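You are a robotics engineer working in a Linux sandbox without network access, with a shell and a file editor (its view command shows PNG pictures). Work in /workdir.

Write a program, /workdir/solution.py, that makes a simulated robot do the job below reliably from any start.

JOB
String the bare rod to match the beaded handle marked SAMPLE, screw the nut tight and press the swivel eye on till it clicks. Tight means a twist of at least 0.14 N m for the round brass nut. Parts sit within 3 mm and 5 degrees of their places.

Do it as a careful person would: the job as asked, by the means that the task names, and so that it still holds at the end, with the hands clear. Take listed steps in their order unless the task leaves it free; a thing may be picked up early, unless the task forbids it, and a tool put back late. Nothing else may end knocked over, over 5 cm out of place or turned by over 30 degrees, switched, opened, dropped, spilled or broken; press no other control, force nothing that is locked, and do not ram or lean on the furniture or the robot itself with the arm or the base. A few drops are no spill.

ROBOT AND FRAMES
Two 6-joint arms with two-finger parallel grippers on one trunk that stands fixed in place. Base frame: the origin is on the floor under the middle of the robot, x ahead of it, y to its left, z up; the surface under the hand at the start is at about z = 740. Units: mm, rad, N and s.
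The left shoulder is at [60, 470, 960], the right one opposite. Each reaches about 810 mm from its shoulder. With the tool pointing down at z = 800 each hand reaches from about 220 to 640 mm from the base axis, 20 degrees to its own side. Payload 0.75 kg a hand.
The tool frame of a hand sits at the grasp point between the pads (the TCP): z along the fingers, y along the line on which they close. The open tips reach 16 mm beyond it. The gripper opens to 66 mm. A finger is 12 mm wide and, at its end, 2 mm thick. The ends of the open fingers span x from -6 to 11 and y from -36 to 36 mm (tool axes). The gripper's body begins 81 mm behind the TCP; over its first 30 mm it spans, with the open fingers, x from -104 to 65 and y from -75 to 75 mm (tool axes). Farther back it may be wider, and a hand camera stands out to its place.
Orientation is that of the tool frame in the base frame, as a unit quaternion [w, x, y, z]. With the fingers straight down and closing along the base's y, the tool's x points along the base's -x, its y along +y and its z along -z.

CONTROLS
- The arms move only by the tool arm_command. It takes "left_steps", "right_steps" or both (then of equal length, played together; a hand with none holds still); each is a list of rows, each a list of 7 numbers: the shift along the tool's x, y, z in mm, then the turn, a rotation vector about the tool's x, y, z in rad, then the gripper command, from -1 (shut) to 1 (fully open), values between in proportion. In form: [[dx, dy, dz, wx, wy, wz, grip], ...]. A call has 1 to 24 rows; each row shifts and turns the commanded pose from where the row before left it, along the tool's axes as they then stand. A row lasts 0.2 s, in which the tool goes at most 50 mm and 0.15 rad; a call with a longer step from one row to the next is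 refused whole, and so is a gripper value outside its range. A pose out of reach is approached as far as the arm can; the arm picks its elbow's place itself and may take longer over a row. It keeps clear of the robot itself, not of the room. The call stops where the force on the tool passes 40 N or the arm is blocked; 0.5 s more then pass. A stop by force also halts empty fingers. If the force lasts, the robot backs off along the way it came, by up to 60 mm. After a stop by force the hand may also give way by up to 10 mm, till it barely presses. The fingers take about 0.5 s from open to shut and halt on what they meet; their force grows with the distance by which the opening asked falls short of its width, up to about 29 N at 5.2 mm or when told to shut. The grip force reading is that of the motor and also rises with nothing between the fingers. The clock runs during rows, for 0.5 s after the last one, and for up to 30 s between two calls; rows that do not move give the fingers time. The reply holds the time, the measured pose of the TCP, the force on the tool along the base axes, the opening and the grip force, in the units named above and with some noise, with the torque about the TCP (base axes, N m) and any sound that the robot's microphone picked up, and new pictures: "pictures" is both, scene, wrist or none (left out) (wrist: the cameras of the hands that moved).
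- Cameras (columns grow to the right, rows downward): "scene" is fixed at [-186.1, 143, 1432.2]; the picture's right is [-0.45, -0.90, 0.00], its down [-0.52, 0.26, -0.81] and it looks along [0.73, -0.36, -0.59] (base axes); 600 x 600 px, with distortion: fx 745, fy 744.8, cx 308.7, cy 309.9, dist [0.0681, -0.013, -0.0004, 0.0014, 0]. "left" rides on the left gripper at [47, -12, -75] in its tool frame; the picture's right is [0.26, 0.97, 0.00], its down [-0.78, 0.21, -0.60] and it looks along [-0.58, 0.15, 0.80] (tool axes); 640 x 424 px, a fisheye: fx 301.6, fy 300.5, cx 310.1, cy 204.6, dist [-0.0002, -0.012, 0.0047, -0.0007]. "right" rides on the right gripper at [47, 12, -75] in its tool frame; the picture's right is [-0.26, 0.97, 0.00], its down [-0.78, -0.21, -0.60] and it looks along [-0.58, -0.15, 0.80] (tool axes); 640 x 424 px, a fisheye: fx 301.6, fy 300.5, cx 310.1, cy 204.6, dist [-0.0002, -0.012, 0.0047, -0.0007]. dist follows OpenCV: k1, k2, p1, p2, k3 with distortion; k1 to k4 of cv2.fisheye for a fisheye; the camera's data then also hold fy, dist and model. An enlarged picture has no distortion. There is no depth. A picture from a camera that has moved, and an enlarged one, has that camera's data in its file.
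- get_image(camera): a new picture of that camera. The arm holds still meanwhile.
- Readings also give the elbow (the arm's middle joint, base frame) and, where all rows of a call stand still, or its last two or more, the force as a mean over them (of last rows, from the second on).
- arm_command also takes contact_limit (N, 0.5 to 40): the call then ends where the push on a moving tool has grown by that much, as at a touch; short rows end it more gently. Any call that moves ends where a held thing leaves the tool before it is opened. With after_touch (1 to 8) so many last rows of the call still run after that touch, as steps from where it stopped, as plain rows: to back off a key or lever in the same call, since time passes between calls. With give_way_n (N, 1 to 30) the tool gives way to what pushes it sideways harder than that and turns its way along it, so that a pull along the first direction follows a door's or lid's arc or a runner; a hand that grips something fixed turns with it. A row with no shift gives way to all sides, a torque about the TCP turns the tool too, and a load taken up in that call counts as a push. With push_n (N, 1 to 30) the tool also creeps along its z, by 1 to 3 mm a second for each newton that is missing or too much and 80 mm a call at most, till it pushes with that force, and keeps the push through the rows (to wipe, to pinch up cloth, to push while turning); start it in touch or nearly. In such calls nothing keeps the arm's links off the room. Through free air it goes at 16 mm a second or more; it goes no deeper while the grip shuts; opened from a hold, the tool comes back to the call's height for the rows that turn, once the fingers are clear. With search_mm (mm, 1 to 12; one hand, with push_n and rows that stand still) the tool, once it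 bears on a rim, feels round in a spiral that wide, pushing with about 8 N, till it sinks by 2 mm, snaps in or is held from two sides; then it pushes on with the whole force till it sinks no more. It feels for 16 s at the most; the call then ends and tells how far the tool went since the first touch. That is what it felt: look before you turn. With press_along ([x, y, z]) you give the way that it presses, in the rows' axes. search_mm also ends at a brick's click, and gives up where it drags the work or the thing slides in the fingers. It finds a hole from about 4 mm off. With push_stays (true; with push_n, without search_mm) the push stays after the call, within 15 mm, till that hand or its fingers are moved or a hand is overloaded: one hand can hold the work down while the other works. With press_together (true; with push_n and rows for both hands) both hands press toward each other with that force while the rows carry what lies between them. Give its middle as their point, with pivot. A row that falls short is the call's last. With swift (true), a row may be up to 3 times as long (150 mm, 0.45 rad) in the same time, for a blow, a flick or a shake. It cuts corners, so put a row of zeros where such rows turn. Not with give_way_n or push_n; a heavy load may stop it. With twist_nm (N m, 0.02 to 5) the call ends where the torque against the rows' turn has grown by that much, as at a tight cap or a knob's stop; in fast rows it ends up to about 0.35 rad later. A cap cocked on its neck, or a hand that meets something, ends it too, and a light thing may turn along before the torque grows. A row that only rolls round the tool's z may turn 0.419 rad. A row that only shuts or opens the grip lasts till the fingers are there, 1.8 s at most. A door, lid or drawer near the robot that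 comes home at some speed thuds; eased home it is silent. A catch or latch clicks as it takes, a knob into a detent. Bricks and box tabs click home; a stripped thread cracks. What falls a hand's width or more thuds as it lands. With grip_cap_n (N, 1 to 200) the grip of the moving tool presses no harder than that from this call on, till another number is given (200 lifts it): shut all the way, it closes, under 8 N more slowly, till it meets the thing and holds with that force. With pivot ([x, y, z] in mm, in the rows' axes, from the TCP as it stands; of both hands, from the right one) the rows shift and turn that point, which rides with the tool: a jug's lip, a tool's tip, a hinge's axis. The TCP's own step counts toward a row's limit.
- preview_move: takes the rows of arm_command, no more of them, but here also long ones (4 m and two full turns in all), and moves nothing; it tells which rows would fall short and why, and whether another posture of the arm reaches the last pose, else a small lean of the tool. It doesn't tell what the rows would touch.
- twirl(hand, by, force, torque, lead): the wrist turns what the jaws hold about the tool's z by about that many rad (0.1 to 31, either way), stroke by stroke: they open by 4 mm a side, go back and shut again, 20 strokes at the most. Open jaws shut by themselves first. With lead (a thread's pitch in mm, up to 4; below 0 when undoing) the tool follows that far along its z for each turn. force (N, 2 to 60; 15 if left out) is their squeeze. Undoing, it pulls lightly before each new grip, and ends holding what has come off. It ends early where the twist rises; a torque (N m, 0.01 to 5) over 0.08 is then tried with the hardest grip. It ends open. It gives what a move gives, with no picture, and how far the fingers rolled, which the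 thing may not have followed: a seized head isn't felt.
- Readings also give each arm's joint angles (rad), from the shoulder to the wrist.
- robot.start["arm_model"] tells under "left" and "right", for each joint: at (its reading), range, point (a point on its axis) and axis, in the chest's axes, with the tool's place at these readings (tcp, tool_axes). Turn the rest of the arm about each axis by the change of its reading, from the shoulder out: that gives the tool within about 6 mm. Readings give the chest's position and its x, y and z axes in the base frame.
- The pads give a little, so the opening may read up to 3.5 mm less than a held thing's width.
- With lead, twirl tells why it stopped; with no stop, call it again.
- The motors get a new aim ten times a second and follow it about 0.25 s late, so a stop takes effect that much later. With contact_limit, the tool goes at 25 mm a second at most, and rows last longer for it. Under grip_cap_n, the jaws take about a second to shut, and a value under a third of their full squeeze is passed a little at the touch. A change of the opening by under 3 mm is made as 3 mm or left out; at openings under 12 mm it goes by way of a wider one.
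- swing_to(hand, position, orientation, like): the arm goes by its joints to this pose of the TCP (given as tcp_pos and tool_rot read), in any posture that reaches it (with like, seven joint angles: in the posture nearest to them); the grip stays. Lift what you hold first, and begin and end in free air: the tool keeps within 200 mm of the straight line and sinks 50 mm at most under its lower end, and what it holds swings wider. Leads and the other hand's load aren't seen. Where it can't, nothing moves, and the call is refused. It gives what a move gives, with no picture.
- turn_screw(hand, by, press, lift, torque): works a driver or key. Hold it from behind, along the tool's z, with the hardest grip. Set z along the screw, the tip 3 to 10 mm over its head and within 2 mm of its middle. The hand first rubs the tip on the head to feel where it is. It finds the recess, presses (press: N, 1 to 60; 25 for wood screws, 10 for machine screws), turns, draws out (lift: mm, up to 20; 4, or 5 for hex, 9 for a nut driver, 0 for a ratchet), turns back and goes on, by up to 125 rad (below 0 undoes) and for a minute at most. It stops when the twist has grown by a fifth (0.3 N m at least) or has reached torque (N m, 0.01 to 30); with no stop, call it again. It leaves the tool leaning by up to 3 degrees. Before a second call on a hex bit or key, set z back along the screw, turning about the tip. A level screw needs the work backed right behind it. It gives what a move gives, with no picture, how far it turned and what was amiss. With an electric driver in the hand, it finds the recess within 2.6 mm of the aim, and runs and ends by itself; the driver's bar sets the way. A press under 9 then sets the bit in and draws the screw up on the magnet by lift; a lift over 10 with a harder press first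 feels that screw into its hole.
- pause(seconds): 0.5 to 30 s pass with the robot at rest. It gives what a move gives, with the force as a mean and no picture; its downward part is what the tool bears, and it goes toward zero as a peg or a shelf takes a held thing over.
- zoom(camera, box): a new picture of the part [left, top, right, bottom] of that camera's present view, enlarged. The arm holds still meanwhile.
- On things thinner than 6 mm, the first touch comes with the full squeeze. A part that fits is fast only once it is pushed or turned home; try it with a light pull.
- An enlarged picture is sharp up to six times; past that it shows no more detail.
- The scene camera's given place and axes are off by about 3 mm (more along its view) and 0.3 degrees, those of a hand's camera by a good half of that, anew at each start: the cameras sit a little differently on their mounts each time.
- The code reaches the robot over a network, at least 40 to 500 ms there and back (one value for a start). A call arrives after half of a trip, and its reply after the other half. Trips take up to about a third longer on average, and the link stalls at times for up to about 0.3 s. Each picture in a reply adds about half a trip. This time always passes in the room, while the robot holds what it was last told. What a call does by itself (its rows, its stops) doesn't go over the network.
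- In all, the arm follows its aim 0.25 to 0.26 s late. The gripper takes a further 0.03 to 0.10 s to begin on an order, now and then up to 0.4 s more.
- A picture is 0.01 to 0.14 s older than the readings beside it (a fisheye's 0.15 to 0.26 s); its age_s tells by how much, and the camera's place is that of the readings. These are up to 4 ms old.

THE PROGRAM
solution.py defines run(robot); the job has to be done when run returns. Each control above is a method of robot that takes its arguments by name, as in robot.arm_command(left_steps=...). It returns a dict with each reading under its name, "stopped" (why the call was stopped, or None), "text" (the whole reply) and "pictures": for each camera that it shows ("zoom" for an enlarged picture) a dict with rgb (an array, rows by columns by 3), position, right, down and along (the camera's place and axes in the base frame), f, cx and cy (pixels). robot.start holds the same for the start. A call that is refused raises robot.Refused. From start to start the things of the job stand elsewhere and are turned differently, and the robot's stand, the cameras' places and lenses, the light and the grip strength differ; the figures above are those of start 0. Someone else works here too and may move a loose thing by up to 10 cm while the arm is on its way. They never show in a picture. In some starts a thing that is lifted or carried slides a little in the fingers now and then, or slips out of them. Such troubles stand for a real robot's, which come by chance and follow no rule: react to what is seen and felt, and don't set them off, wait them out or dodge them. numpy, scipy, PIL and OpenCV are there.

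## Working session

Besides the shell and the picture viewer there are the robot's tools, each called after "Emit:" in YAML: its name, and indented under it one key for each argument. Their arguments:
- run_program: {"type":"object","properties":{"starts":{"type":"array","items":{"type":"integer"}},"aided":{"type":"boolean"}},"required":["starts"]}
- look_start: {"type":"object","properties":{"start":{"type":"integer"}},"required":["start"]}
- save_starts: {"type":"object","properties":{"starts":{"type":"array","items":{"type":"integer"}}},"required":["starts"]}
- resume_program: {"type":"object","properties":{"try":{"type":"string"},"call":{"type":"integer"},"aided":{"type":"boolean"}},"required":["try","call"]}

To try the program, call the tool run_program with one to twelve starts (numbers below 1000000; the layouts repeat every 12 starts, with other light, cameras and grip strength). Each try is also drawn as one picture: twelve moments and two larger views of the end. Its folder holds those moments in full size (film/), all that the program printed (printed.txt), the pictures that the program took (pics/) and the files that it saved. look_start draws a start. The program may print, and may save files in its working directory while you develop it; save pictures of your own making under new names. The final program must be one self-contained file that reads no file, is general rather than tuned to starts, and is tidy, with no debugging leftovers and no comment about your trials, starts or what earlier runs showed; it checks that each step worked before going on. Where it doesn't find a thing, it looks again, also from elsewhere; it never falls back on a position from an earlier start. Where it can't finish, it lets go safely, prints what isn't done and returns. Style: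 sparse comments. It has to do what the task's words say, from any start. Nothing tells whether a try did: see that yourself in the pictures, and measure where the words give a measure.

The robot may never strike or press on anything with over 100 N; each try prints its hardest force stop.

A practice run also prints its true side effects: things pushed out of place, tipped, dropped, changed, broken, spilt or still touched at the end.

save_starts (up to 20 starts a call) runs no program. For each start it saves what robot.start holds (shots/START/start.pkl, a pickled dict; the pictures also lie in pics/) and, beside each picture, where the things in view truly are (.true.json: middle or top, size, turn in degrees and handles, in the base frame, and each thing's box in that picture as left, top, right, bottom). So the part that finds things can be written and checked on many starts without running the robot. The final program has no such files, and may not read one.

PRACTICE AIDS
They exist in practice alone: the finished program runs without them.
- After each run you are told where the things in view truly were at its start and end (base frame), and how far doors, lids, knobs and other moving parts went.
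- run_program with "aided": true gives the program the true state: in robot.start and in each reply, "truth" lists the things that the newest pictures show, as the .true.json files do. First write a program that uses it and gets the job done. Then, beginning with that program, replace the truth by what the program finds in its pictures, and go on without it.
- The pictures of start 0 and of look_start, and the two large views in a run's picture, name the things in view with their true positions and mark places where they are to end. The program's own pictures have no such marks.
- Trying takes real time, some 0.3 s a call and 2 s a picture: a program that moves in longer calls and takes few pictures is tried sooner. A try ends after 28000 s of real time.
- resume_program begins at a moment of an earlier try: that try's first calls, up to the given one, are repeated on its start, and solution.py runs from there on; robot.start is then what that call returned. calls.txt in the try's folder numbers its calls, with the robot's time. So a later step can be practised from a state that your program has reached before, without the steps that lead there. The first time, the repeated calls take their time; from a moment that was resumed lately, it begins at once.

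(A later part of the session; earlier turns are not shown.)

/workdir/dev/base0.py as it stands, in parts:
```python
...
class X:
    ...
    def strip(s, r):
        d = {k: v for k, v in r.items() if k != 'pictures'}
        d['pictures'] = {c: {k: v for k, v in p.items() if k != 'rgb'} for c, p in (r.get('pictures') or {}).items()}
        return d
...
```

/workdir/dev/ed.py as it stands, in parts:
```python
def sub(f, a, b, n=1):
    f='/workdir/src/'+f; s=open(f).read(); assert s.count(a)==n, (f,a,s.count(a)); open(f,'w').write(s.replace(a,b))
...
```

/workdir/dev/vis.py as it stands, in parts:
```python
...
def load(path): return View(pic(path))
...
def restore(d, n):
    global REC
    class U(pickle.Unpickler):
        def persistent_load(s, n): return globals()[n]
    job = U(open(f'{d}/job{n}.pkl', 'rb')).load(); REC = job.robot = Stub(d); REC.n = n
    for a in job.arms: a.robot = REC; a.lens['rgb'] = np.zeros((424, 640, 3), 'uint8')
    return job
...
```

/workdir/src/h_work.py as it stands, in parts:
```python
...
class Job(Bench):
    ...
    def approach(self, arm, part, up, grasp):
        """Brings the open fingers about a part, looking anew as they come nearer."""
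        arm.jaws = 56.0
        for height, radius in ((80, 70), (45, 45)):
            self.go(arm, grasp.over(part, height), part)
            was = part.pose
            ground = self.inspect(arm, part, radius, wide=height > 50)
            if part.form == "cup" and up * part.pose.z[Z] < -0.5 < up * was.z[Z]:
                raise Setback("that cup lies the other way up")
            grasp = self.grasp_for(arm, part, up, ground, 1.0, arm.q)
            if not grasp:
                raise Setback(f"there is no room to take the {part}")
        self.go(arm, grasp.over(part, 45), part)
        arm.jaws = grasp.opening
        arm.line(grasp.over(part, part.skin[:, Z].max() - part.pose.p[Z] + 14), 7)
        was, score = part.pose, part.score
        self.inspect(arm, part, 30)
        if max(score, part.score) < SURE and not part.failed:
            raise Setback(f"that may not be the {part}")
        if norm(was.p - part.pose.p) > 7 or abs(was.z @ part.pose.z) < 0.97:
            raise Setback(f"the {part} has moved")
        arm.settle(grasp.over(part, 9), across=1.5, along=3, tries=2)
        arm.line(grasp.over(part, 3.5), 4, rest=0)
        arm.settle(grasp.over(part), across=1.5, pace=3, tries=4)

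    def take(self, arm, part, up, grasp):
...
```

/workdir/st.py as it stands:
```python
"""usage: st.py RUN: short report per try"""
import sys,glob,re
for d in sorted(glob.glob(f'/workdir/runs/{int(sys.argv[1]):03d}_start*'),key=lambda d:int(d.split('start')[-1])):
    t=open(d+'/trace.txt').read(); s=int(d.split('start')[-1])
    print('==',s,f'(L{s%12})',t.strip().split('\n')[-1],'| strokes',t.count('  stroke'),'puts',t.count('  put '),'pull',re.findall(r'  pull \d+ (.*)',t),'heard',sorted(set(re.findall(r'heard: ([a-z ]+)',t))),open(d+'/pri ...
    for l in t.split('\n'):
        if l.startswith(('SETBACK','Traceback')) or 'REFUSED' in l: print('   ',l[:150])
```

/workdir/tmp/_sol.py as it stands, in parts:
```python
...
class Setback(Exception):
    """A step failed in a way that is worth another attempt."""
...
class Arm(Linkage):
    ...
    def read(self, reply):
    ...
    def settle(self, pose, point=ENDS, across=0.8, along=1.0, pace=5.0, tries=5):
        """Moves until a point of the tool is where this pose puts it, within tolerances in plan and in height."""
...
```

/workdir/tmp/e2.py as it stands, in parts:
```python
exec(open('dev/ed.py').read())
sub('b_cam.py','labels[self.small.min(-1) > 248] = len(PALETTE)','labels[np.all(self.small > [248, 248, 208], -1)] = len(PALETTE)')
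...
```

```bash
cd /workdir; ls runs | tail -14 | tr '\n' ' '; python3 st.py 030 | cut -c1-200
```

```text
028_start22 028_start23 030_start14 030_start15 030_start20 030_start24 030_start25 030_start26 030_start27 030_start28 030_start29 030_start38 030_start42 030_start43 == 14 (L2) real 1563.18 cpu 151.16 | strokes 10 puts 0 pull [] heard ['snap', 'thud'] 
== 15 (L3) real 1490.39 cpu 127.81 | strokes 10 puts 1 pull [] heard ['snap', 'thud'] 
    SETBACK 223 the black bead is not where it was
== 20 (L8) real 1939.62 cpu 263.35 | strokes 10 puts 1 pull [] heard ['snap'] 
    SETBACK 88 the brass cup did not go onto the rod
    SETBACK 329 the cream spacer is not where it was
    SETBACK 362 the cream spacer is not where it was
    SETBACK 394 the cream spacer did not go onto the rod
    SETBACK 587 the brass eye did not go onto the rod
    SETBACK 600 the brass eye did not go onto the rod
== 24 (L0) real 1695.97 cpu 197.92 | strokes 10 puts 1 pull [] heard ['snap', 'thud'] 
    SETBACK 117 the black bead is not where it was
    SETBACK 122 the black bead is not where it was
    SETBACK 187 the red bead is not where it was
    SETBACK 299 the black bead is not where it was
    SETBACK 304 the black bead is not where it was
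    SETBACK 309 the black bead is not where it was
    SETBACK 531 there is no room to take the brass eye
== 25 (L1) real 1566.92 cpu 145.64 | strokes 10 puts 2 pull [] heard ['snap', 'thud'] 
    SETBACK 161 the teal spacer is not where it was
== 26 (L2) real 1136.48 cpu 201.15 | strokes 0 puts 0 pull [] heard ['thud', 'thud stopped in row '] Not done: string the rod, tighten the nut, press the eye on (the cream spacer can't be reached).
    SETBACK 148 the teal spacer is not where it was
    SETBACK 314 the right arm was stopped: stopped in row 13 (right hand): the held thing left the tool; the commanded pose is now the measured one
    SETBACK 342 the cream spacer can't be reached
    SETBACK 346 the cream spacer can't be reached
    SETBACK 355 the cream spacer is not where it was
    SETBACK 359 the cream spacer can't be reached
    SETBACK 363 the cream spacer can't be reached
    SETBACK 367 the cream spacer can't be reached
    SETBACK 371 the cream spacer can't be reached
    SETBACK 375 the cream spacer can't be reached
    SETBACK 379 the cream spacer can't be reached
    SETBACK 383 the cream spacer can't be reached
    SETBACK 387 the cream spacer can't be reached
== 27 (L3) real 1455.81 cpu 123.02 | strokes 10 puts 1 pull [] heard ['snap', 'thud'] 
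== 28 (L4) real 1625.83 cpu 136.09 | strokes 10 puts 5 pull [] heard ['snap'] 
    SETBACK 626 the fingers missed the eye's ring
== 29 (L5) real 1505.43 cpu 158.89 | strokes 10 puts 0 pull [] heard ['snap', 'thud'] 
    SETBACK 222 the black bead is not where it was
    SETBACK 227 the black bead is not where it was
    SETBACK 232 the black bead is not where it was
    SETBACK 237 the black bead is not where it was
== 38 (L2) real 1512.17 cpu 133.52 | strokes 10 puts 0 pull [] heard ['snap', 'thud'] 
    SETBACK 154 the teal spacer is not where it was
== 42 (L6) real 1562.93 cpu 167.01 | strokes 10 puts 2 pull [] heard ['snap', 'thud'] 
    SETBACK 181 the teal spacer is not where it was
    SETBACK 331 the right arm was stopped: stopped in row 5 (right hand): the force on the tool passed its limit at 40 N (the readings are from after the 
    SETBACK 541 the brass eye did not go onto the rod
== 43 (L7) real 1444.07 cpu 145.41 | strokes 10 puts 1 pull [] heard ['snap', 'thud'] 
```

```bash
cd /workdir && n=$(grep -n "== fetch cream" runs/030_start26/trace.txt | sed -n 2p | cut -d: -f1); tail -n +$n runs/030_start26/trace.txt | grep -v "calib\|settle" | cut -c1-200 | head -70
```

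```text
== fetch cream spacer [598.19 -24.53 753.72] 0.6 call 297 t 562.2
  grasp right 2.73 41.0 [ 0.77  1.28  0.77 -0.64  0.45  0.87] lean 0.77 0.0
  note 299 cream spacer [601. -27. 752.] 0.81;
  inspect 299 cream spacer 0.81 [601.09 -27.25 752.16] [ 2.91 -2.71 -1.57] 0.53
  grasp right 3.01 41.0 [ 0.78  1.39  0.46 -0.43  0.77  0.75] lean 0.63 0.0
  inspect 301 cream spacer 0.86 [600.63 -25.92 751.79] [-0.42  1.29 -0.35] 0.44
  grasp right 3.03 41.0 [ 0.78  1.4   0.45 -0.43  0.77  0.75] lean 0.63 0.0
  inspect 303 cream spacer 0.9 [600.81 -25.56 751.85] [ 0.33  0.17 -0.01] 0.32
  closed 310 22.6
  load 312 0.85 22.6 [10.37 -0.18 19.02] [ 0.05 -0.18  0.46] 7.22 [-0.69  0.01 -0.72]
  lookout [ 0.  0. 22.] [ 6.  0. 12.] 12.87 7.2
  mount (np.float64(-0.4030727595162064), (np.float64(1.4137115904256068), np.float64(52.59158233697906)))
  # 313 arm_command heard: thud stopped in row 13 (right hand): the held thing left the tool; the commanded pose is now the measured one
SETBACK 314 the right arm was stopped: stopped in row 13 (right hand): the held thing left the tool; the commanded pose is now the measured one
  note 319 yellow bead [487.  -4. 757.] 0.78; brass nut [ 598. -177.  746.] 0.78;
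  note 322 cream spacer [564. 358. 747.] 0.41;
  note 324 cream spacer [558. 299. 740.] 0.46; brass nut [500. 307. 748.] 0.31;
  note 326 brass cup [ 460. -456.  750.] 0.88; pink spacer [ 521. -397.  748.] 0.80; brass eye [ 461. -241.  750.] 0.59;
  note 327 brass eye [ 462. -242.  749.] 0.71;
  note 328
  note 329 brown bead [399. 147. 753.] 0.78;
  note 330 brown bead [399. 147. 752.] 0.79;
  note 331 brass cup [ 458. -455.  752.] 0.91; pink spacer [ 520. -396.  750.] 0.80; brass eye [ 460. -241.  750.] 0.71;
  note 332 brass cup [ 458. -455.  752.] 0.89; pink spacer [ 520. -396.  749.] 0.81; brass eye [ 460. -240.  750.] 0.69;
  note 333 pink spacer [ 521. -397.  749.] 0.79; brass eye [ 461. -241.  750.] 0.73;
  note 334 yellow bead [491.  -7. 751.] 0.89; brass nut [ 594. -172.  750.] 0.86;
  note 335 yellow bead [490.  -6. 752.] 0.89; brown bead [398. 147. 753.] 0.80;
  note 336
  note 337
  note 338 pink spacer [ 521. -397.  749.] 0.79;
  note 339 brass nut [ 595. -173.  749.] 0.86; cream spacer [ 799. -237.  746.] 0.78; brass eye [ 461. -241.  750.] 0.71;
  note 340 yellow bead [492.  -7. 750.] 0.90; brass nut [ 595. -173.  749.] 0.85; cream spacer [ 799. -238.  746.] 0.79;
  note 341
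  note 342
== fetch cream spacer [ 798.86 -237.51  745.78] 0.79 call 342 t 622.7
  grasp right
  grasp left
SETBACK 342 the cream spacer can't be reached
  note 345 cream spacer [ 797. -242.  746.] 0.74;
== fetch cream spacer [ 796.68 -241.55  745.92] 0.74 call 345 t 653.8
  grasp right
  grasp left
SETBACK 346 the cream spacer can't be reached
  note 349 cream spacer [ 796. -241.  745.] 0.72;
== fetch cream spacer [557.8  298.58 739.85] 0.46 call 349 t 665.4
  grasp right
  grasp left 0.99 41.0 [-0.39  1.11  0.97  0.16  1.1  -0.26] lean 0.15 0.0
  stand 353 0.71 [  0.61  30.05 -14.77] [ 0.06 -0.02 -0.06]
  note 355 black bead [513. 288. 744.] 0.50;
  inspect 355 cream spacer 0.0 [559.75 299.08 738.96] [ 1.95  0.5  -0.89] 15.58
SETBACK 355 the cream spacer is not where it was
  note 358 cream spacer [576. 335. 743.] 0.36; cream spacer [572. 279. 746.] 0.33; cream spacer [449. 332. 747.] 0.31;
== fetch cream spacer [ 796.45 -240.78  745.32] 0.72 call 358 t 688.6
  grasp right
  grasp left
SETBACK 359 the cream spacer can't be reached
  note 362 cream spacer [ 797. -241.  745.] 0.72;
== fetch cream spacer [ 797.24 -240.99  745.45] 0.72 call 362 t 703.3
  grasp right
  grasp left
SETBACK 363 the cream spacer can't be reached
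  note 366 cream spacer [ 797. -241.  746.] 0.71;
== fetch cream spacer [ 796.54 -241.34  745.89] 0.71 call 366 t 714.6
  grasp right
  grasp left
SETBACK 367 the cream spacer can't be reached
  note 370 cream spacer [ 797. -241.  746.] 0.70;
== fetch cream spacer [ 796.55 -241.36  745.55] 0.7 call 370 t 725.5
  grasp right
  grasp left
```

```bash
cd /workdir && sed -n 1,103p src/d_kin.py; grep -n -B14 -A14 "SETBACK 331" runs/030_start42/trace.txt | grep -v "calib" | cut -c1-220
```

```text
# ---------------------------------------------------------------- kinematics

ENDS = np.array([4.0, 0.0, 16.0])


def about(axis, a):
    c, s = np.cos(a), np.sin(a)
    i, j = (axis + 1) % 3, (axis + 2) % 3
    R = np.zeros(np.shape(a) + (3, 3))
    R[..., axis, axis], R[..., i, i], R[..., j, j], R[..., j, i], R[..., i, j] = 1, c, c, s, -s
    return R


def leaning(azimuth, lean, roll=0.0):
    """Tool axes with the fingers down and leaning out toward an azimuth; unrolled, the camera trails."""
    return about(Z, azimuth) @ about(Y, np.pi - lean) @ about(Z, roll)


class Linkage:
    """Joints: waist, upper arm from upright, elbow bend, forearm roll, wrist pitch, wrist roll."""

    def __init__(self, model, chest):
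        point = np.array(model["point"])
        self.shoulder = point[1] + chest
        self.upper, self.fore = norm(point[3] - point[1]), norm(point[5] - point[3])
        self.hand = norm(model["tcp"] - point[5])
        kink = model["at"][3] - angle(point[3] - point[1], point[5] - point[3])
        side = np.sign(model["axis"][0][2])
        self.index, self.sign, self.zero = [0, 1, 3, 4, 5, 6], np.array([side, 1, 1, side, 1, side]), np.array([0, kink, -kink, 0, 0, 0])
        self.limits = np.sort(np.array(model["range"])[self.index].T * self.sign + self.zero, axis=0)
        self.limits[0, 2], self.limits[0, 4] = 0.05, 0.25
        self.limits[:, 5] += 0.12, -0.12

    def azimuth(self, point):
        return float(np.arctan2(point[1] - self.shoulder[1], point[0] - self.shoulder[0]))

    def distance(self, point):
        return norm(np.asarray(point)[:2] - self.shoulder[:2])

    def links(self, q):
        """Origins and axes of the tool, the wrist link and the lower and upper forearm."""
        q = np.moveaxis(np.asarray(q), -1, 0)
        waist = about(Z, q[0])
        elbow = self.shoulder + self.upper * (waist @ about(Y, q[1]))[..., Z]
        upper = waist @ about(Y, q[1] + q[2])
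        wrist = elbow + self.fore * upper[..., Z]
        lower = upper @ about(Z, q[3])
        link = lower @ about(Y, q[4])
        return (wrist + self.hand * link[..., Z], wrist, wrist, elbow), (link @ about(Z, q[5]), link, lower, upper)

    def pose(self, q):
        origins, axes = self.links(q)
        return Pose(origins[0], axes[0])

    def jacobian(self, q, point):
        """Shift (rows 0-2) and turn (rows 3-5) per radian of each joint, for a point that rides with the tool."""
        (_, wrist, _, elbow), (_, link, _, upper) = self.links(q)
        axes = np.array([UP, upper[:, Y], upper[:, Y], upper[:, Z], link[:, Y], link[:, Z]])
        return np.hstack([np.cross(axes, point - np.array([self.shoulder] * 2 + [elbow] + [wrist] * 3)), axes]).T

    def joints(self, pose):
        """Joint angles for a pose, or for many at once; beyond reach, the elbow's bend is below zero."""
        x, y, z = np.moveaxis(pose.p - self.hand * pose.z - self.shoulder, -1, 0)
        cosine = (x * x + y * y + z * z - self.upper ** 2 - self.fore ** 2) / (2 * self.upper * self.fore)
        bend, waist = np.arccos(np.clip(cosine, -1, 1)), np.arctan2(y, x)
        lift = np.arctan2(np.hypot(x, y), z) - np.arctan2(self.fore * np.sin(bend), self.upper + self.fore * np.cos(bend))
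        W = np.einsum("...ki,...kj->ij...", about(Z, waist) @ about(Y, lift + bend), pose.R)
        return np.stack([waist, lift, bend - np.maximum(cosine - 1, 0), np.arctan2(W[1, 2], W[0, 2]),
                         np.arccos(np.clip(W[2, 2], -1, 1)), np.arctan2(W[2, 1], -W[2, 0])], -1)

    def ease(self, q):
        """How far (rad) postures are from the joint limits and from a straight wrist or elbow."""
        return np.minimum(q - self.limits[0], self.limits[1] - q).min(-1)

    def in_reach(self, pose):
        """The pose, leaning out about the fingers' ends as far as the reach asks for."""
        ends = pose(ENDS)
        leans = (pose.turned(turn(lean * heading(self.azimuth(ends) - np.pi / 2)), ends) for lean in np.arange(0, 0.6, 0.01))
        return next((leant for leant in leans if self.joints(leant)[2] > 0.4), pose)

    def upright(self, point, roll, local=ENDS):
        """The pose with the fingers down that has a point of the tool at a place."""
        return self.in_reach(Pose(point, leaning(self.azimuth(point), 0, roll)) @ Pose(-np.array(local)))


def body_boxes(opening, camera_side):
    """Boxes around the arm, as (link, x0, x1, y0, y1, z0, z1); the first FINGER_BOXES are the fingers' ends."""
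    half = opening / 2
    fingers = [(0, -0.8 - 0.35 * (16 - z0), 8.8 + 0.23 * (16 - z0), *sorted((s * half, s * (half + 1.8 + 0.4 * (16 - z0)))), z0, z1)
               for z0, z1 in ((13, 16), (8, 13), (0, 8), (-14, 0), (-32, -14)) for s in (1, -1)]
    roots = [(0, -27, 28, *sorted((s * half, s * (half + 28))), -81, -32) for s in (1, -1)]
    return np.array(fingers + roots + [
        (0, -20, 20, -75, 75, -106, -81), (0, -28, 28, -50, 50, -106, -81), (0, -36, 36, -22, 22, -106, -81),
        (0, -25, 25, -32, 32, -135, -106), (0, 20, 66, *sorted((-2 * camera_side, 25 * camera_side)), -95, -70),
        (0, -106, -60, -23, 23, -150, -98), (0, -60, -25, -20, 20, -140, -112), (1, -26, 26, -30, 30, -15, 66),
        (2, -20, 20, -36, 36, -100, 15), (3, -18, 18, -20, 20, 0, 200), (3, -25, 25, -52, 52, -20, 60)])


FINGER_BOXES = 10
CORNERS = np.array(list(product((-1, 1), repeat=3)))
FINGER = np.array([(x, y, z) for z, xs, ys in ((16.3, (-1.2, 9.2), (-0.4, 2.2)), (-45, (-22, 24), (0, 26))) for x in xs for y in ys])


340-  inspect 319 cream spacer 0.83 [589.68 -55.13 741.31] [-1.64  0.19 -2.2 ] 0.25
342-  grasp right 2.57 41.0 [ 0.67  1.4   0.4  -0.01  0.99  0.01] lean 0.35 0.28
343-  inspect 321 cream spacer 0.88 [590.87 -54.04 743.1 ] [1.02 0.87 1.56] 0.16
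345-  grasp right 2.5 41.0 [ 0.67  1.41  0.38 -0.01  1.01  0.01] lean 0.35 0.28
346-  inspect 324 cream spacer 0.91 [590.85 -54.06 743.89] [0.03 0.03 0.79] 0.23
348-   settle [ -4.63  -3.65 -11.03] [-12.7 -10.9   1.8]
349-   settle [ 0.31 -0.26  1.03] [-16.8 -13.3   2.1]
350-   settle [ 3.6   3.95 14.96] [-26.2 -20.2   7.4]
351-   settle [0.45 0.98 5.07] [-19.3 -16.3   7.1]
352-   settle [ 3.33  3.18 10.58] [-19.  -15.7   8.9]
353-  # 331 arm_command stopped in row 5 (right hand): the force on the tool passed its limit at 40 N (the readings are from after the stop); the commanded pose is now the measured one
354:SETBACK 331 the right arm was stopped: stopped in row 5 (right hand): the force on the tool passed its limit at 40 N (the readings are from after the stop); the commanded pose is now the measured one
355-== fetch cream spacer [590.71 -54.2  743.81] 0.91 call 333 t 586.1
356-  grasp right 3.18 41.0 [ 0.67  1.41  0.38 -0.01  1.01  0.01] lean 0.35 0.28
357-  grasp left
358-  note 339 cream spacer [592. -54. 744.] 0.82; yellow bead [ 621. -117.  744.] 0.35;
359-  inspect 339 cream spacer 0.82 [591.61 -53.59 743.9 ] [0.9  0.61 0.09] 0.39
361-  grasp right 3.16 41.0 [ 0.67  1.33  0.56 -0.01  0.84  0.02] lean 0.42 0.28
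362-  inspect 341 cream spacer 0.89 [590.74 -54.52 743.79] [-0.89 -0.93 -0.1 ] 0.13
364-  grasp right 3.16 41.0 [ 0.67  1.4   0.38 -0.    1.01  0.01] lean 0.35 0.28
365-  inspect 344 cream spacer 0.91 [590.71 -54.3  743.73] [-0.02  0.22 -0.05] 0.09
367-   settle [-0.65 -1.23 -5.98] [ 0.8 -0.4  2.9]
368-   settle [1.63 0.49 9.87] [-4.5 -5.4 -2. ]
```

```bash
cd /workdir && sed -n 334,380p runs/030_start42/trace.txt | cut -c1-170 | grep -v "#\|SETB"; python3 - <<'EOF'
exec(open('dev/vis.py').read())
for n,name,kw,r in pickle.load(open('/workdir/runs/030_start42/log.pkl','rb')):
    if 320<=n<=352 and 'right_tcp_pos' in r: print(n,name,r['right_joint angles'],r['right_tcp_pos'],r['right_wrist_force'],len(kw.get('right_steps',[])),np.sum(kw.get('right_steps',[[0]*7]),0)[:3], '|'.join(l[:90] for l in r['text'].splitlines() if 'short' in l or 'reach' in l))
job=restore('runs/030_start42',331); a=job.main; print(a.drag*1e3,a.offset,a.zero,a.upper,a.fore,a.hand,a.limits)
EOF
```

```text
  down 313 14 [-0.59 -0.36 -0.19] [0.8 1.1 3.2]
  down 314 70 [-0.51 -0.08 -1.91] [1.8 1.8 2.5]
  spot 317 black bead 0.75 0.73 [-0.89 -0.82  1.17] [-0. -0.  1.]
== fetch cream spacer [591.31 -55.32 743.51] 0.83 call 317 t 563.1
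  grasp right 2.44 41.0 [ 0.67  1.32  0.58 -0.01  0.83  0.01] lean 0.42 0.28
  note 319 cream spacer [590. -55. 741.] 0.83; yellow bead [ 618. -118.  743.] 0.40;
  inspect 319 cream spacer 0.83 [589.68 -55.13 741.31] [-1.64  0.19 -2.2 ] 0.25
   calib [-0.27  0.55 -0.37 -0.03  4.82  2.58] [10.01  6.78  0.05] [589.85 -54.92 741.54] raised 0
  grasp right 2.57 41.0 [ 0.67  1.4   0.4  -0.01  0.99  0.01] lean 0.35 0.28
  inspect 321 cream spacer 0.88 [590.87 -54.04 743.1 ] [1.02 0.87 1.56] 0.16
   calib [-0.27  0.62 -0.5  -0.04  4.85  2.61] [9.86 6.63 0.1 ] [590.82 -54.09 743.1 ] raised 0
  grasp right 2.5 41.0 [ 0.67  1.41  0.38 -0.01  1.01  0.01] lean 0.35 0.28
  inspect 324 cream spacer 0.91 [590.85 -54.06 743.89] [0.03 0.03 0.79] 0.23
   calib [-0.26  0.74 -0.59 -0.03  4.82  2.59] [9.68 6.44 0.44] [590.71 -54.2  743.81] raised 0
   settle [ -4.63  -3.65 -11.03] [-12.7 -10.9   1.8]
   settle [ 0.31 -0.26  1.03] [-16.8 -13.3   2.1]
   settle [ 3.6   3.95 14.96] [-26.2 -20.2   7.4]
   settle [0.45 0.98 5.07] [-19.3 -16.3   7.1]
   settle [ 3.33  3.18 10.58] [-19.  -15.7   8.9]
== fetch cream spacer [590.71 -54.2  743.81] 0.91 call 333 t 586.1
  grasp right 3.18 41.0 [ 0.67  1.41  0.38 -0.01  1.01  0.01] lean 0.35 0.28
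  grasp left
  note 339 cream spacer [592. -54. 744.] 0.82; yellow bead [ 621. -117.  744.] 0.35;
  inspect 339 cream spacer 0.82 [591.61 -53.59 743.9 ] [0.9  0.61 0.09] 0.39
   calib [-0.26  0.77 -0.77 -0.03  5.01  2.53] [9.74 6.48 0.14] [591.63 -53.58 743.89] raised 0
  grasp right 3.16 41.0 [ 0.67  1.33  0.56 -0.01  0.84  0.02] lean 0.42 0.28
  inspect 341 cream spacer 0.89 [590.74 -54.52 743.79] [-0.89 -0.93 -0.1 ] 0.13
   calib [-0.26  0.79 -0.79 -0.04  5.02  2.54] [9.74 6.47 0.15] [590.73 -54.51 743.78] raised 0
  grasp right 3.16 41.0 [ 0.67  1.4   0.38 -0.    1.01  0.01] lean 0.35 0.28
  inspect 344 cream spacer 0.91 [590.71 -54.3  743.73] [-0.02  0.22 -0.05] 0.09
   calib [-0.26  0.8  -0.8  -0.04  5.02  2.53] [9.73 6.46 0.19] [590.7  -54.31 743.72] raised 0
   settle [-0.65 -1.23 -5.98] [ 0.8 -0.4  2.9]
   settle [1.63 0.49 9.87] [-4.5 -5.4 -2. ]
   settle [2.4  2.14 5.13] [-3.1 -1.3  5.1]
   settle [-0.7   0.12  4.6 ] [-23.7 -19.    8.1]
   settle [1.45 1.96 5.8 ] [-8.7 -7.2  6.9]
   settle [1.1  0.66 2.91] [-11.3  -9.3   6.7]
  closed 352 23.8
  load 354 0.8 23.8 [ 8.19  0.   16.81] [0.06 0.   0.28] 0.56 [-0.34 -0.   -0.94]
  lookout [ 6.  0. 22.] [14.  0. 12.] 6.78 7.63
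  mount (np.float64(-0.526566629052444), (np.float64(0.7878166213529396), np.float64(52.65673697631132)))
  load 356 0.85 23.8 [ 8.19 -0.05 17.04] [ 0.   -0.05  0.23] 0.17 [-0.34 -0.   -0.94]
  tip 356 0.72 [467.37 -63.73 972.04] [-0.32 -0.18  0.39] [-0.01 -0.    1.  ]
   calib [-0.26  0.79 -0.8  -0.04  5.02  2.53] [9.75 6.5  0.18] [467.48 -63.64 971.88] [467.48 -63.65 971.88]
  load 358 0.84 23.8 [ 8.13  0.07 16.97] [-0.06  0.12 -0.07] 0.07 [-0.34 -0.   -0.94]
320 arm_command [0.67, 1.115, 0.0, 0.614, -0.003, 1.009, -0.014] [585.9, -54.0, 807.6] [-14.9, -11.7, 0.6] 4 [18.49  0.9  34.78] 
322 arm_command [0.67, 1.129, 0.0, 0.585, -0.003, 1.03, -0.014] [586.7, -53.6, 808.0] [-14.8, -12.9, 1.3] 2 [-1.04 -0.17 -0.19] 
323 arm_command [0.67, 1.176, 0.0, 0.579, -0.003, 0.984, -0.012] [587.9, -52.4, 782.0] [-13.5, -10.3, 2.7] 5 [ 7.7   0.14 24.38] 
325 arm_command [0.67, 1.189, 0.0, 0.613, -0.007, 0.962, -0.01] [583.1, -56.6, 762.9] [-12.7, -10.9, 1.8] 3 [15.43  0.1  15.01] 
326 arm_command [0.67, 1.19, 0.0, 0.572, -0.009, 0.983, -0.01] [587.7, -53.4, 775.1] [-16.8, -13.3, 2.1] 4 [-9.48  0.1  -8.51] 
327 arm_command [0.67, 1.196, 0.0, 0.59, -0.007, 0.967, -0.01] [585.7, -54.3, 766.2] [2.6, 1.9, 3.5] 2 [ 9.46  0.29 10.54] 
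328 arm_command [0.67, 1.189, 0.0, 0.564, -0.002, 0.97, -0.012] [590.7, -49.6, 780.2] [-26.2, -20.2, 7.4] 2 [-6.19 -0.21 -1.67] 
329 arm_command [0.67, 1.194, 0.0, 0.585, -0.005, 0.96, -0.012] [587.8, -52.3, 770.2] [-19.3, -16.3, 7.1] 7 [ 7.78 -0.77  7.33] 
330 arm_command [0.67, 1.192, 0.0, 0.572, -0.003, 0.96, -0.012] [590.5, -50.3, 775.8] [-19.0, -15.7, 8.9] 3 [-1.9  -0.27 -0.01] 
331 arm_command [0.668, 1.194, 0.0, 0.576, -0.003, 0.962, -0.014] [589.4, -51.9, 772.5] [10.5, 8.1, -1.0] 5 [ 5.66 -0.09  5.1 ] 
332 pause [0.668, 1.192, 0.0, 0.578, -0.003, 0.962, -0.014] [589.3, -52.0, 772.3] [9.8, 8.2, -1.2] 0 [0 0 0] 
333 arm_command [0.665, 1.08, 0.0, 0.613, 0.0, 0.988, -0.016] [594.5, -51.3, 832.6] [16.4, 12.3, -2.6] 8 [-35.12  -3.55 -61.99] 
334 swing_to [0.663, 1.08, 0.0, 0.602, 0.002, 1.004, -0.017] [594.4, -52.0, 835.2] [-14.4, -10.8, -0.5] 0 [0 0 0] 
335 arm_command [0.068, 0.063, 0.0, 1.216, 0.182, 1.639, -0.058] [465.6, -406.3, 1150.2] [10.2, 1.1, 4.9] 24 [  90.05 -189.48 -442.09] 
336 arm_command [-0.449, -0.314, 0.0, 1.796, 0.002, 1.604, -0.03] [307.2, -588.7, 1091.5] [5.5, -1.4, 3.7] 12 [ 134.04 -196.7    15.98] 
337 arm_command [0.668, 0.773, 0.0, 0.464, 0.143, 1.569, -0.01] [513.6, -75.2, 1044.2] [0.9, 1.4, 2.7] 24 [-338.94  412.42  160.7 ] 
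338 arm_command [0.668, 1.115, 0.0, 0.529, 0.0, 1.115, -0.014] [584.9, -54.7, 831.0] [-1.6, -0.1, 2.7] 11 [  9.7  -44.82 217.62] 
340 arm_command [0.67, 1.051, 0.0, 0.744, -0.009, 0.876, -0.01] [588.9, -53.3, 813.3] [17.1, 13.2, -2.0] 4 [-8.06 -0.26 -2.19] 
342 arm_command [0.668, 1.131, 0.0, 0.609, -0.002, 1.021, -0.016] [583.1, -56.5, 798.0] [-14.5, -11.3, 1.0] 3 [23.24  1.7  25.32] 
343 arm_command [0.668, 1.182, 0.0, 0.585, -0.007, 0.986, -0.01] [586.3, -55.1, 775.7] [-10.1, -9.2, 3.1] 4 [ 5.5  -0.83 23.13] 
345 arm_command [0.67, 1.192, 0.0, 0.59, -0.007, 0.965, -0.012] [586.8, -54.5, 768.0] [0.8, -0.4, 2.9] 2 [6.74 0.57 9.1 ] 
346 arm_command [0.668, 1.183, 0.0, 0.559, -0.005, 1.002, -0.012] [589.0, -52.9, 783.9] [-4.5, -5.4, -2.0] 3 [-20.2    0.21 -28.19] 
347 arm_command [0.67, 1.192, 0.0, 0.59, -0.003, 0.962, -0.012] [586.9, -53.7, 768.8] [-18.8, -14.5, 7.2] 4 [21.3   0.59 30.24] 
348 arm_command [0.67, 1.196, 0.0, 0.583, -0.003, 0.949, -0.012] [589.5, -51.5, 770.3] [-3.1, -1.3, 5.1] 3 [-0.68 -0.03  2.22] 
349 arm_command [0.67, 1.192, 0.0, 0.586, -0.002, 0.967, -0.012] [586.8, -53.3, 769.6] [-23.7, -19.0, 8.1] 3 [ 5.5  -0.03  2.78] 
350 arm_command [0.67, 1.194, 0.0, 0.579, -0.002, 0.958, -0.012] [588.7, -51.6, 770.9] [-8.7, -7.2, 6.9] 3 [ 0.07 -0.08  2.19] 
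351 arm_command [0.67, 1.196, 0.0, 0.588, -0.005, 0.953, -0.01] [588.4, -52.8, 768.0] [-11.3, -9.3, 6.7] 4 [ 2.15 -0.26  2.26] 
352 arm_command [0.67, 1.194, 0.0, 0.59, -0.009, 0.955, -0.01] [588.2, -53.6, 767.8] [-21.5, -19.1, 7.4] 1 [0. 0. 0.] 
[[ -3.82 -29.42 -17.48  -1.13  -0.49  -2.84]
 [ -1.57  10.87 -13.19   2.96   8.79  -0.85]] [-0.    0.01 -0.01 -0.    0.05  0.03] [ 0.   0.2 -0.2  0.   0.   0. ] 305.8305086154748 299.9815494326276 199.8254488297224 [[-3.05 -1.62  0.05 -3.05  0.25 -2.93]
 [ 3.05  1.42  2.91  3.05  2.2   2.93]]
```

```bash
cd /workdir && grep -n -B8 "closed 310" runs/030_start26/trace.txt | cut -c1-120; cat > tmp/t42.py <<'EOF'
import re,glob,numpy as np
np.set_printoptions(precision=2,suppress=True,linewidth=200)
V=lambda s:[np.array(x.split(),float) for x in re.findall(r'\[([-\d.e +]+)\]',s)]
rows=[]
for d in sorted(glob.glob('runs/02[68]_start*')+glob.glob('runs/03*_start*')):
    cur=None
    for l in open(d+'/trace.txt'):
        w=l.split()
        if l.startswith('== fetch'): cur=dict(d=d[5:],name=w[2]+' '+w[3],ev=[],loads=[],miss=[])
        if not cur: continue
        if w[0]=='grasp' and len(w)>3 and not cur['loads']: cur['q']=V(l)[0]
        if w[0]=='settle' and 'n' not in cur: cur['miss'].append(V(l)[0])
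        if w[0]=='closed': cur['n']=int(w[1]); cur['open']=float(w[2]); rows.append(cur)
        if w[0]=='load': cur['loads'].append(V(l))
        if w[0]=='SETBACK' : cur['ev'].append(l[12:].strip()[-75:-40] if len(l)>90 else l[12:].strip())
        if w[0]=='put': cur['ev'].append('put')
def over(r):
    p,_,z=r['loads'][0]; z=z*-np.sign(z[2])
    return min((np.array([x,0,16])-p)@z for x in(-.8,8.8))
print(len(rows))
for k in ('spacer','bead','cup','nut'):
    print(k,np.percentile([over(r) for r in rows if r['loads'] and k in r['name']],[5,50,90,97,100]))
for lo,hi in((0,1.2),(1.2,1.3),(1.3,1.35),(1.35,1.38),(1.38,2)):
    m=[r for r in rows if lo<=r['q'][1]<hi]; print(lo,hi,len(m),np.percentile([abs(r['miss'][-1][2]) for r in m],[50,90,100]),np.mean([len(r['miss']) for r in m]).round(1))
for r in rows:
    if (r['loads'] and over(r)>.3 and 'eye' not in r['name']) or [e for e in r['ev'] if e!='put'] or abs(r['miss'][-1][2])>2:
        print(r['d'],r['n'],r['name'],r['q'][1:3],r['miss'][-1],r['open'],round(over(r),1) if r['loads'] else '',r['ev'][:3])
EOF
python3 tmp/t42.py | cut -c1-210
```

```text
329-  grasp right 3.03 41.0 [ 0.78  1.4   0.45 -0.43  0.77  0.75] lean 0.63 0.0
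330-  inspect 303 cream spacer 0.9 [600.81 -25.56 751.85] [ 0.33  0.17 -0.01] 0.32
331-   calib [-0.04  0.71 -0.74 -5.38  5.96 -0.4 ] [ 2.76 -1.05  0.28] [600.71 -25.54 751.85] raised None
332-   settle [-0.27  1.19 -0.96] [2.6 2.9 1.8]
333-   settle [2.64 2.21 8.66] [-1.1 -1.6  4.4]
334-   settle [ 2.18  3.23 10.09] [-4.4 -4.2  6.9]
335-   settle [0.   1.52 5.67] [-20.5 -20.6   8.4]
336-   settle [0.56 2.28 5.63] [-6.8 -6.2  6.9]
337:  closed 310 22.6
430
spacer [-3.72 -2.95 -2.08 -1.39  3.26]
bead [-8.43 -7.12 -6.05 -5.45 -2.74]
cup [-5.79 -4.94 -4.33 -3.67 -1.31]
nut [-4.52 -3.36 -2.63 -2.48 -2.44]
0 1.2 335 [0.42 0.89 3.47] 2.8
1.2 1.3 46 [0.55 0.91 1.95] 3.3
1.3 1.35 27 [0.44 1.05 2.  ] 3.7
1.35 1.38 6 [0.5  0.72 0.81] 3.2
1.38 2 16 [0.49 2.29 5.63] 3.8
026_start2 158 teal spacer [1.3  0.59] [-0.21  0.5  -0.27] 23.7 -3.5 ['the teal spacer is not seen in the hand', 'put']
026_start2 310 cream spacer [1.29 0.74] [-0.49  0.35 -0.91] 23.3 -3.3 ['the cream spacer did not go onto the rod']
026_start7 448 brass eye [1.4  0.54] [ 1.19 -0.65 -0.77] 14.9  ['): the held thing left the tool; th']
026_start9 495 brass eye [1.18 0.87] [-1.07  0.2  -0.74] 14.8 -7.1 ["the rod's tip is not seen"]
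028_start14 484 brass eye [0.85 1.72] [ 0.11 -0.27  0.44] 14.8 -5.5 ['the brass eye is not seen in the hand', 'put']
028_start14 507 brass eye [0.8  1.56] [ 1.25 -0.18 -0.4 ] 14.8 -4.9 ['the brass eye is not seen in the hand', 'put']
028_start14 531 brass eye [0.95 1.27] [ 0.74  0.82 -0.62] 15.2 -6.2 ['): the held thing left the tool; th']
028_start14 553 brass eye [0.93 1.3 ] [-0.54  0.96 -0.36] 15.2 -5.6 ['): the held thing left the tool; th']
028_start14 574 brass eye [0.92 1.32] [0.18 0.64 0.77] 15.2 -4.5 ['the brass eye is not seen in the hand', 'put']
028_start14 598 brass eye [0.99 1.18] [0.56 0.48 0.9 ] 14.8 -5.5 ['the brass eye is not seen in the hand', 'put']
028_start14 623 brass eye [0.82 1.55] [-0.23 -0.04 -0.16] 15.2 -4.7 ['the brass eye is not seen in the hand', 'put']
028_start14 647 brass eye [0.77 1.64] [ 0.91 -0.08  0.  ] 15.2  ['): the held thing left the tool; th']
028_start15 479 brass eye [0.92 1.33] [-0.16 -0.36  0.32] 15.0 -4.1 ['the brass eye is not seen in the hand', 'put']
028_start15 503 brass eye [0.8  1.58] [ 0.32 -0.1   0.55] 14.7 -4.9 ['the brass eye is not seen in the hand', 'put']
028_start15 528 brass eye [0.8  1.57] [-0.86  0.84 -0.87] 15.0 -4.0 ['the brass eye is not seen in the hand', 'put']
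028_start15 551 brass eye [0.91 1.35] [-0.51 -0.73  0.03] 15.0 -5.1 ['the brass eye is not seen in the hand', 'put']
028_start15 574 brass eye [0.88 1.41] [0.35 0.38 0.58] 15.0 -4.5 ['the brass eye is not seen in the hand', 'put']
028_start15 597 brass eye [0.96 1.24] [-0.09  0.38  0.45] 15.0 -4.1 ['the brass eye is not seen in the hand', 'put']
028_start15 621 brass eye [0.76 1.63] [-0.87 -0.55 -0.47] 15.0 -5.2 ['the brass eye is not seen in the hand', 'put']
028_start15 644 brass eye [1.01 1.15] [-0.61 -0.55  0.54] 15.0  ['): the held thing left the tool; th']
028_start16 60 brass cup [1.06 1.03] [ 0.72 -0.38  3.47] 22.4 -1.3 ['put']
028_start16 589 brass eye [1.16 0.87] [-0.23  0.27  0.82] 14.6 -6.2 ['the brass eye did not go onto the rod']
028_start18 554 brass eye [0.97 1.23] [ 0.36 -0.39  0.29] 14.8 -4.6 ["the fingers missed the eye's ring"]
028_start19 346 brass cup [0.69 1.76] [-0.72 -0.06 -0.82] 21.8  ['): the held thing left the tool; th']
028_start19 493 brass eye [0.75 1.68] [-0.12  0.83 -0.16] 15.2  ['): the held thing left the tool; th']
028_start20 105 brown bead [0.99 1.15] [ 0.6   0.92 -0.55] 26.2 -7.9 ['the right arm was stopped: out of reach']
028_start21 490 brass eye [1.17 0.88] [-0.16  0.08 -0.35] 14.9 -6.4 ['the brass eye did not go onto the rod']
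028_start22 47 brass cup [0.93 1.31] [-0.65 -0.24 -0.14] 22.0  ['): the held thing left the tool; th']
028_start22 525 brass eye [0.8  1.57] [-0.82 -0.03 -0.69] 15.0 -3.9 ['the brass eye is not seen in the hand', 'put']
028_start23 306 brown bead [1.29 0.71] [-1.57 -0.55 -1.53] 26.0 -7.8 ['the brown bead did not go onto the rod']
030_start20 75 brass cup [1.29 0.73] [ 0.04 -0.9  -0.5 ] 22.1 -5.1 ['he brass cup did not go onto the rod']
030_start20 379 cream spacer [1.38 0.46] [-0.35  1.03 -0.38] 23.2 -3.4 ['the cream spacer did not go onto the rod']
030_start20 572 brass eye [0.9  1.61] [-0.23  1.05  0.02] 14.5 -4.3 ['the brass eye did not go onto the rod', 'the brass eye did not go onto the rod']
030_start26 310 cream spacer [1.4  0.45] [0.56 2.28 5.63] 22.6 3.3 ['): the held thing left the tool; th']
030_start28 601 brass eye [1.21 0.8 ] [-0.01 -0.52  0.88] 14.6 -6.5 ["the fingers missed the eye's ring"]
030_start42 352 cream spacer [1.4  0.38] [1.1  0.66 2.91] 23.8 0.6 []
030_start42 529 brass eye [1.   1.17] [-0.86  0.27 -0.48] 15.0 -6.0 ['the brass eye did not go onto the rod']
```

```bash
cd /workdir && python3 - <<'EOF'
exec(open('dev/ed.py').read())
sub('d_kin.py','''        self.limits[:, 5] += 0.12, -0.12
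''','''        self.limits[:, [1, 5]] += (0.05, 0.12), (-0.05, -0.12)
''')
sub('h_work.py','''        arm.settle(grasp.over(part), across=1.5, pace=3, tries=4)
''','''        if arm.settle(grasp.over(part), across=1.5, pace=3, tries=4)[Z] > 2.3 + len(part.failed):
            raise Setback(f"the fingers did not get down to the {part}")
''')
EOF
for a in "030_start20 587" "030_start20 600" "030_start42 541" "028_start16 60[0-9]" "028_start21 50[0-9]" "030_start20 88" "030_start20 394"; do set -- $a; echo "-- $1"; grep -B14 "SETBACK $2 .*onto" runs/$1/trace.txt | grep "load\|tip\|down\|SETB\|settle" | tail -6 | cut -c1-150; done;  grep -B12 -A8 "missed the eye's ring" runs/030_start28/trace.txt | cut -c1-150;  grep -B8 -A7 "missed the eye's ring" runs/028_start18/trace.txt | cut -c1-150
```

```text
-- 030_start20
   settle [ 1.69 -1.02 -0.69] [0.  0.3 1.5]
   settle [ 1.    0.56 -0.48] [ 9.1  1.8 -1.7]
   settle [-0.1   0.32 -1.7 ] [10.6  2.2 -2.9]
  down 585 2 [-1.83  0.21  2.69] [-5.6 -0.5  5.7]
  down 586 7.0 [-1.06  0.83  7.52] [ 1.2 -0.7  9.9]
SETBACK 587 the brass eye did not go onto the rod
-- 030_start20
  load 595 0.75 14.5 [ 4.21 -0.31 16.26] [-0.09 -0.15 -0.05] 0.13 [-0.97  0.01 -0.24]
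  tip 595 0.55 [ 443.3  -154.29  971.26] [-1.05  0.51 -0.43] [0.   0.01 1.  ]
   settle [-0.22 -0.45 -1.89] [0.  3.  2.5]
  down 598 2 [ 0.42 -0.75  2.26] [0.5 2.2 4.1]
  down 599 7.0 [ 0.72 -0.42  7.17] [-1.1 -1.4 10.2]
SETBACK 600 the brass eye did not go onto the rod
-- 030_start42
  load 536 0.8 15.0 [ 4.72 -0.24 10.78] [-0.08 -0.01 -0.09] 0.13 [-1.    0.    0.09]
  tip 536 0.69 [467.69 -63.84 970.72] [-1.5  -5.63 -0.33] [-0.01 -0.    1.  ]
   settle [-0.41  0.17 -0.07] [0.4 0.9 2.5]
  down 539 2 [-0.53  0.    1.28] [-2.6 -1.   4.2]
  down 540 7.0 [-0.07  0.16  6.23] [-6.4 -3.6  6.5]
SETBACK 541 the brass eye did not go onto the rod
-- 028_start16
  load 596 0.65 14.6 [ 2.44  0.1  13.07] [-0.1   0.06 -0.06] 0.23 [-1.   -0.01 -0.06]
  tip 596 0.58 [465.78 -67.86 971.26] [-1.09  0.39  0.71] [ 0. -0.  1.]
   settle [-0.22 -0.21  0.92] [-1.3  0.3  2.6]
  down 599 2 [ 0.52 -0.4   1.83] [-1.1 -2.5  4.1]
  down 600 7.0 [ 0.84 -0.24  6.75] [-0.8  0.9  6.7]
SETBACK 601 the brass eye did not go onto the rod
-- 028_start21
  load 497 0.86 14.9 [ 3.17  0.02 11.  ] [-0.01  0.09  0.03] 0.09 [-0.98  0.01 -0.2 ]
  tip 497 0.54 [ 463.81 -219.61  970.75] [-1.04  3.17 -1.07] [ 0. -0.  1.]
   settle [-0.49  0.51  0.45] [-0.5 -0.2  2. ]
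  down 500 2 [-0.23  0.55  2.76] [-2.4 -0.6  6. ]
  down 501 7.0 [0.99 1.51 6.81] [ 1.2 -0.3  9.4]
SETBACK 502 the brass eye did not go onto the rod
-- 030_start20
   settle [-0.99  0.49  0.36] [-0.6  0.6  2.8]
   settle [-0.92  0.02 -1.06] [-1.7 -1.2  0.9]
   settle [-0.57  0.48 -0.95] [-8.3 -3.8 -1.5]
  down 86 2 [1.18 1.38 3.32] [ 0.3 -0.5  5.3]
  down 87 8 [3.13 2.59 9.09] [ 2.7  1.3 12.2]
SETBACK 88 the brass cup did not go onto the rod
-- 030_start20
   settle [-2.63 -0.69 -2.66] [-5.1 -6.2 -2.2]
   settle [-0.86  1.63 -1.12] [-6.  -5.5 -2.2]
   settle [-0.25  0.34 -0.83] [-3.7 -4.5 -1.3]
  down 392 2 [1.45 1.68 3.9 ] [-0.5  1.1  2. ]
  down 393 8 [4.55 3.21 8.67] [ 3.8  4.7 10.4]
SETBACK 394 the cream spacer did not go onto the rod
   settle [ 0.34 -0.32  1.09] [-0.7  0.9  3.2]
  down 611 2 [-0.62 -1.61 -2.77] [-2.8 -6.   2.3]
  down 612 7.0 [0.22 0.58 0.61] [-2.1 -4.5  2.5]
  spot 615 brass eye 0.86 0.89 [0.9  0.28 0.5 ] [0.   0.01 1.  ]
  spot 618 brass eye 0.9 0.92 [ 0.98 -0.29  0.89] [-0.   -0.01  1.  ]
  spot 620 brass eye 0.88 0.91 [-0.09 -0.01  0.13] [ 0. -0.  1.]
   settle [-1.1  -1.81 -2.84] [-10.6 -10.3  -4.8]
   settle [ 0.49 -0.54  2.61] [12.7 11.3  3. ]
   settle [0.41 0.46 2.91] [15.  12.4  4.1]
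   settle [ 2.03 -1.21  3.03] [7.8 8.8 2.2]
   settle [ 0.93 -0.7  -0.24] [-1.2 -0.8  1.9]
  ring 626 14.8
SETBACK 626 the fingers missed the eye's ring
  spot 630 brass eye 0.9 0.93 [ 0.79 -0.42 -0.08] [ 0. -0.  1.]
  spot 632 brass eye 0.9 0.93 [-0.22  0.01 -0.13] [ 0. -0.  1.]
   settle [-1.3  -0.44 -5.91] [-10.7  -9.9  -4. ]
   settle [-0.26  0.12  1.06] [14.7 13.9  4.3]
   settle [-0.72 -0.36  0.2 ] [13.2 13.6  3.2]
   settle [-0.26  0.02 -1.42] [-12.  -10.2  -5.1]
   settle [-0.74 -0.64 -0.  ] [-1.   0.1 -3.7]
  ring 638 4.2
  down 564 2 [-0.11 -0.32 -0.6 ] [-6.8 -3.7  2.9]
  down 565 7.0 [ 0.52 -0.15  0.84] [-6.9 -4.4  3.4]
  spot 568 brass eye 0.72 0.87 [0.09 0.19 1.39] [-0.01 -0.01  1.  ]
  spot 572 brass eye 0.78 0.92 [-0.57 -1.19 -1.08] [0. 0. 1.]
  spot 574 brass eye 0.76 0.92 [-0.05  0.14 -0.2 ] [0.01 0.   1.  ]
   settle [-0.57  1.37 -0.17] [-12.2 -12.6  -6.7]
   settle [-0.22  0.33  0.16] [-1.1 -1.1 -3.8]
  ring 577 14.8
SETBACK 577 the fingers missed the eye's ring
  spot 581 brass eye 0.84 0.93 [0.19 0.3  0.56] [-0.   -0.01  1.  ]
  spot 583 brass eye 0.8 0.92 [-0.48 -0.24 -0.51] [0. 0. 1.]
   settle [-0.26  0.78 -3.48] [5.4 6.1 3.5]
   settle [-0.9   1.57 -2.4 ] [4.8 3.4 1.9]
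   settle [-1.16  0.76 -1.2 ] [-5.3 -5.9 -3.4]
   settle [-0.12 -0.6  -0.52] [ -9.8 -10.2  -4.9]
  ring 588 4.7
```

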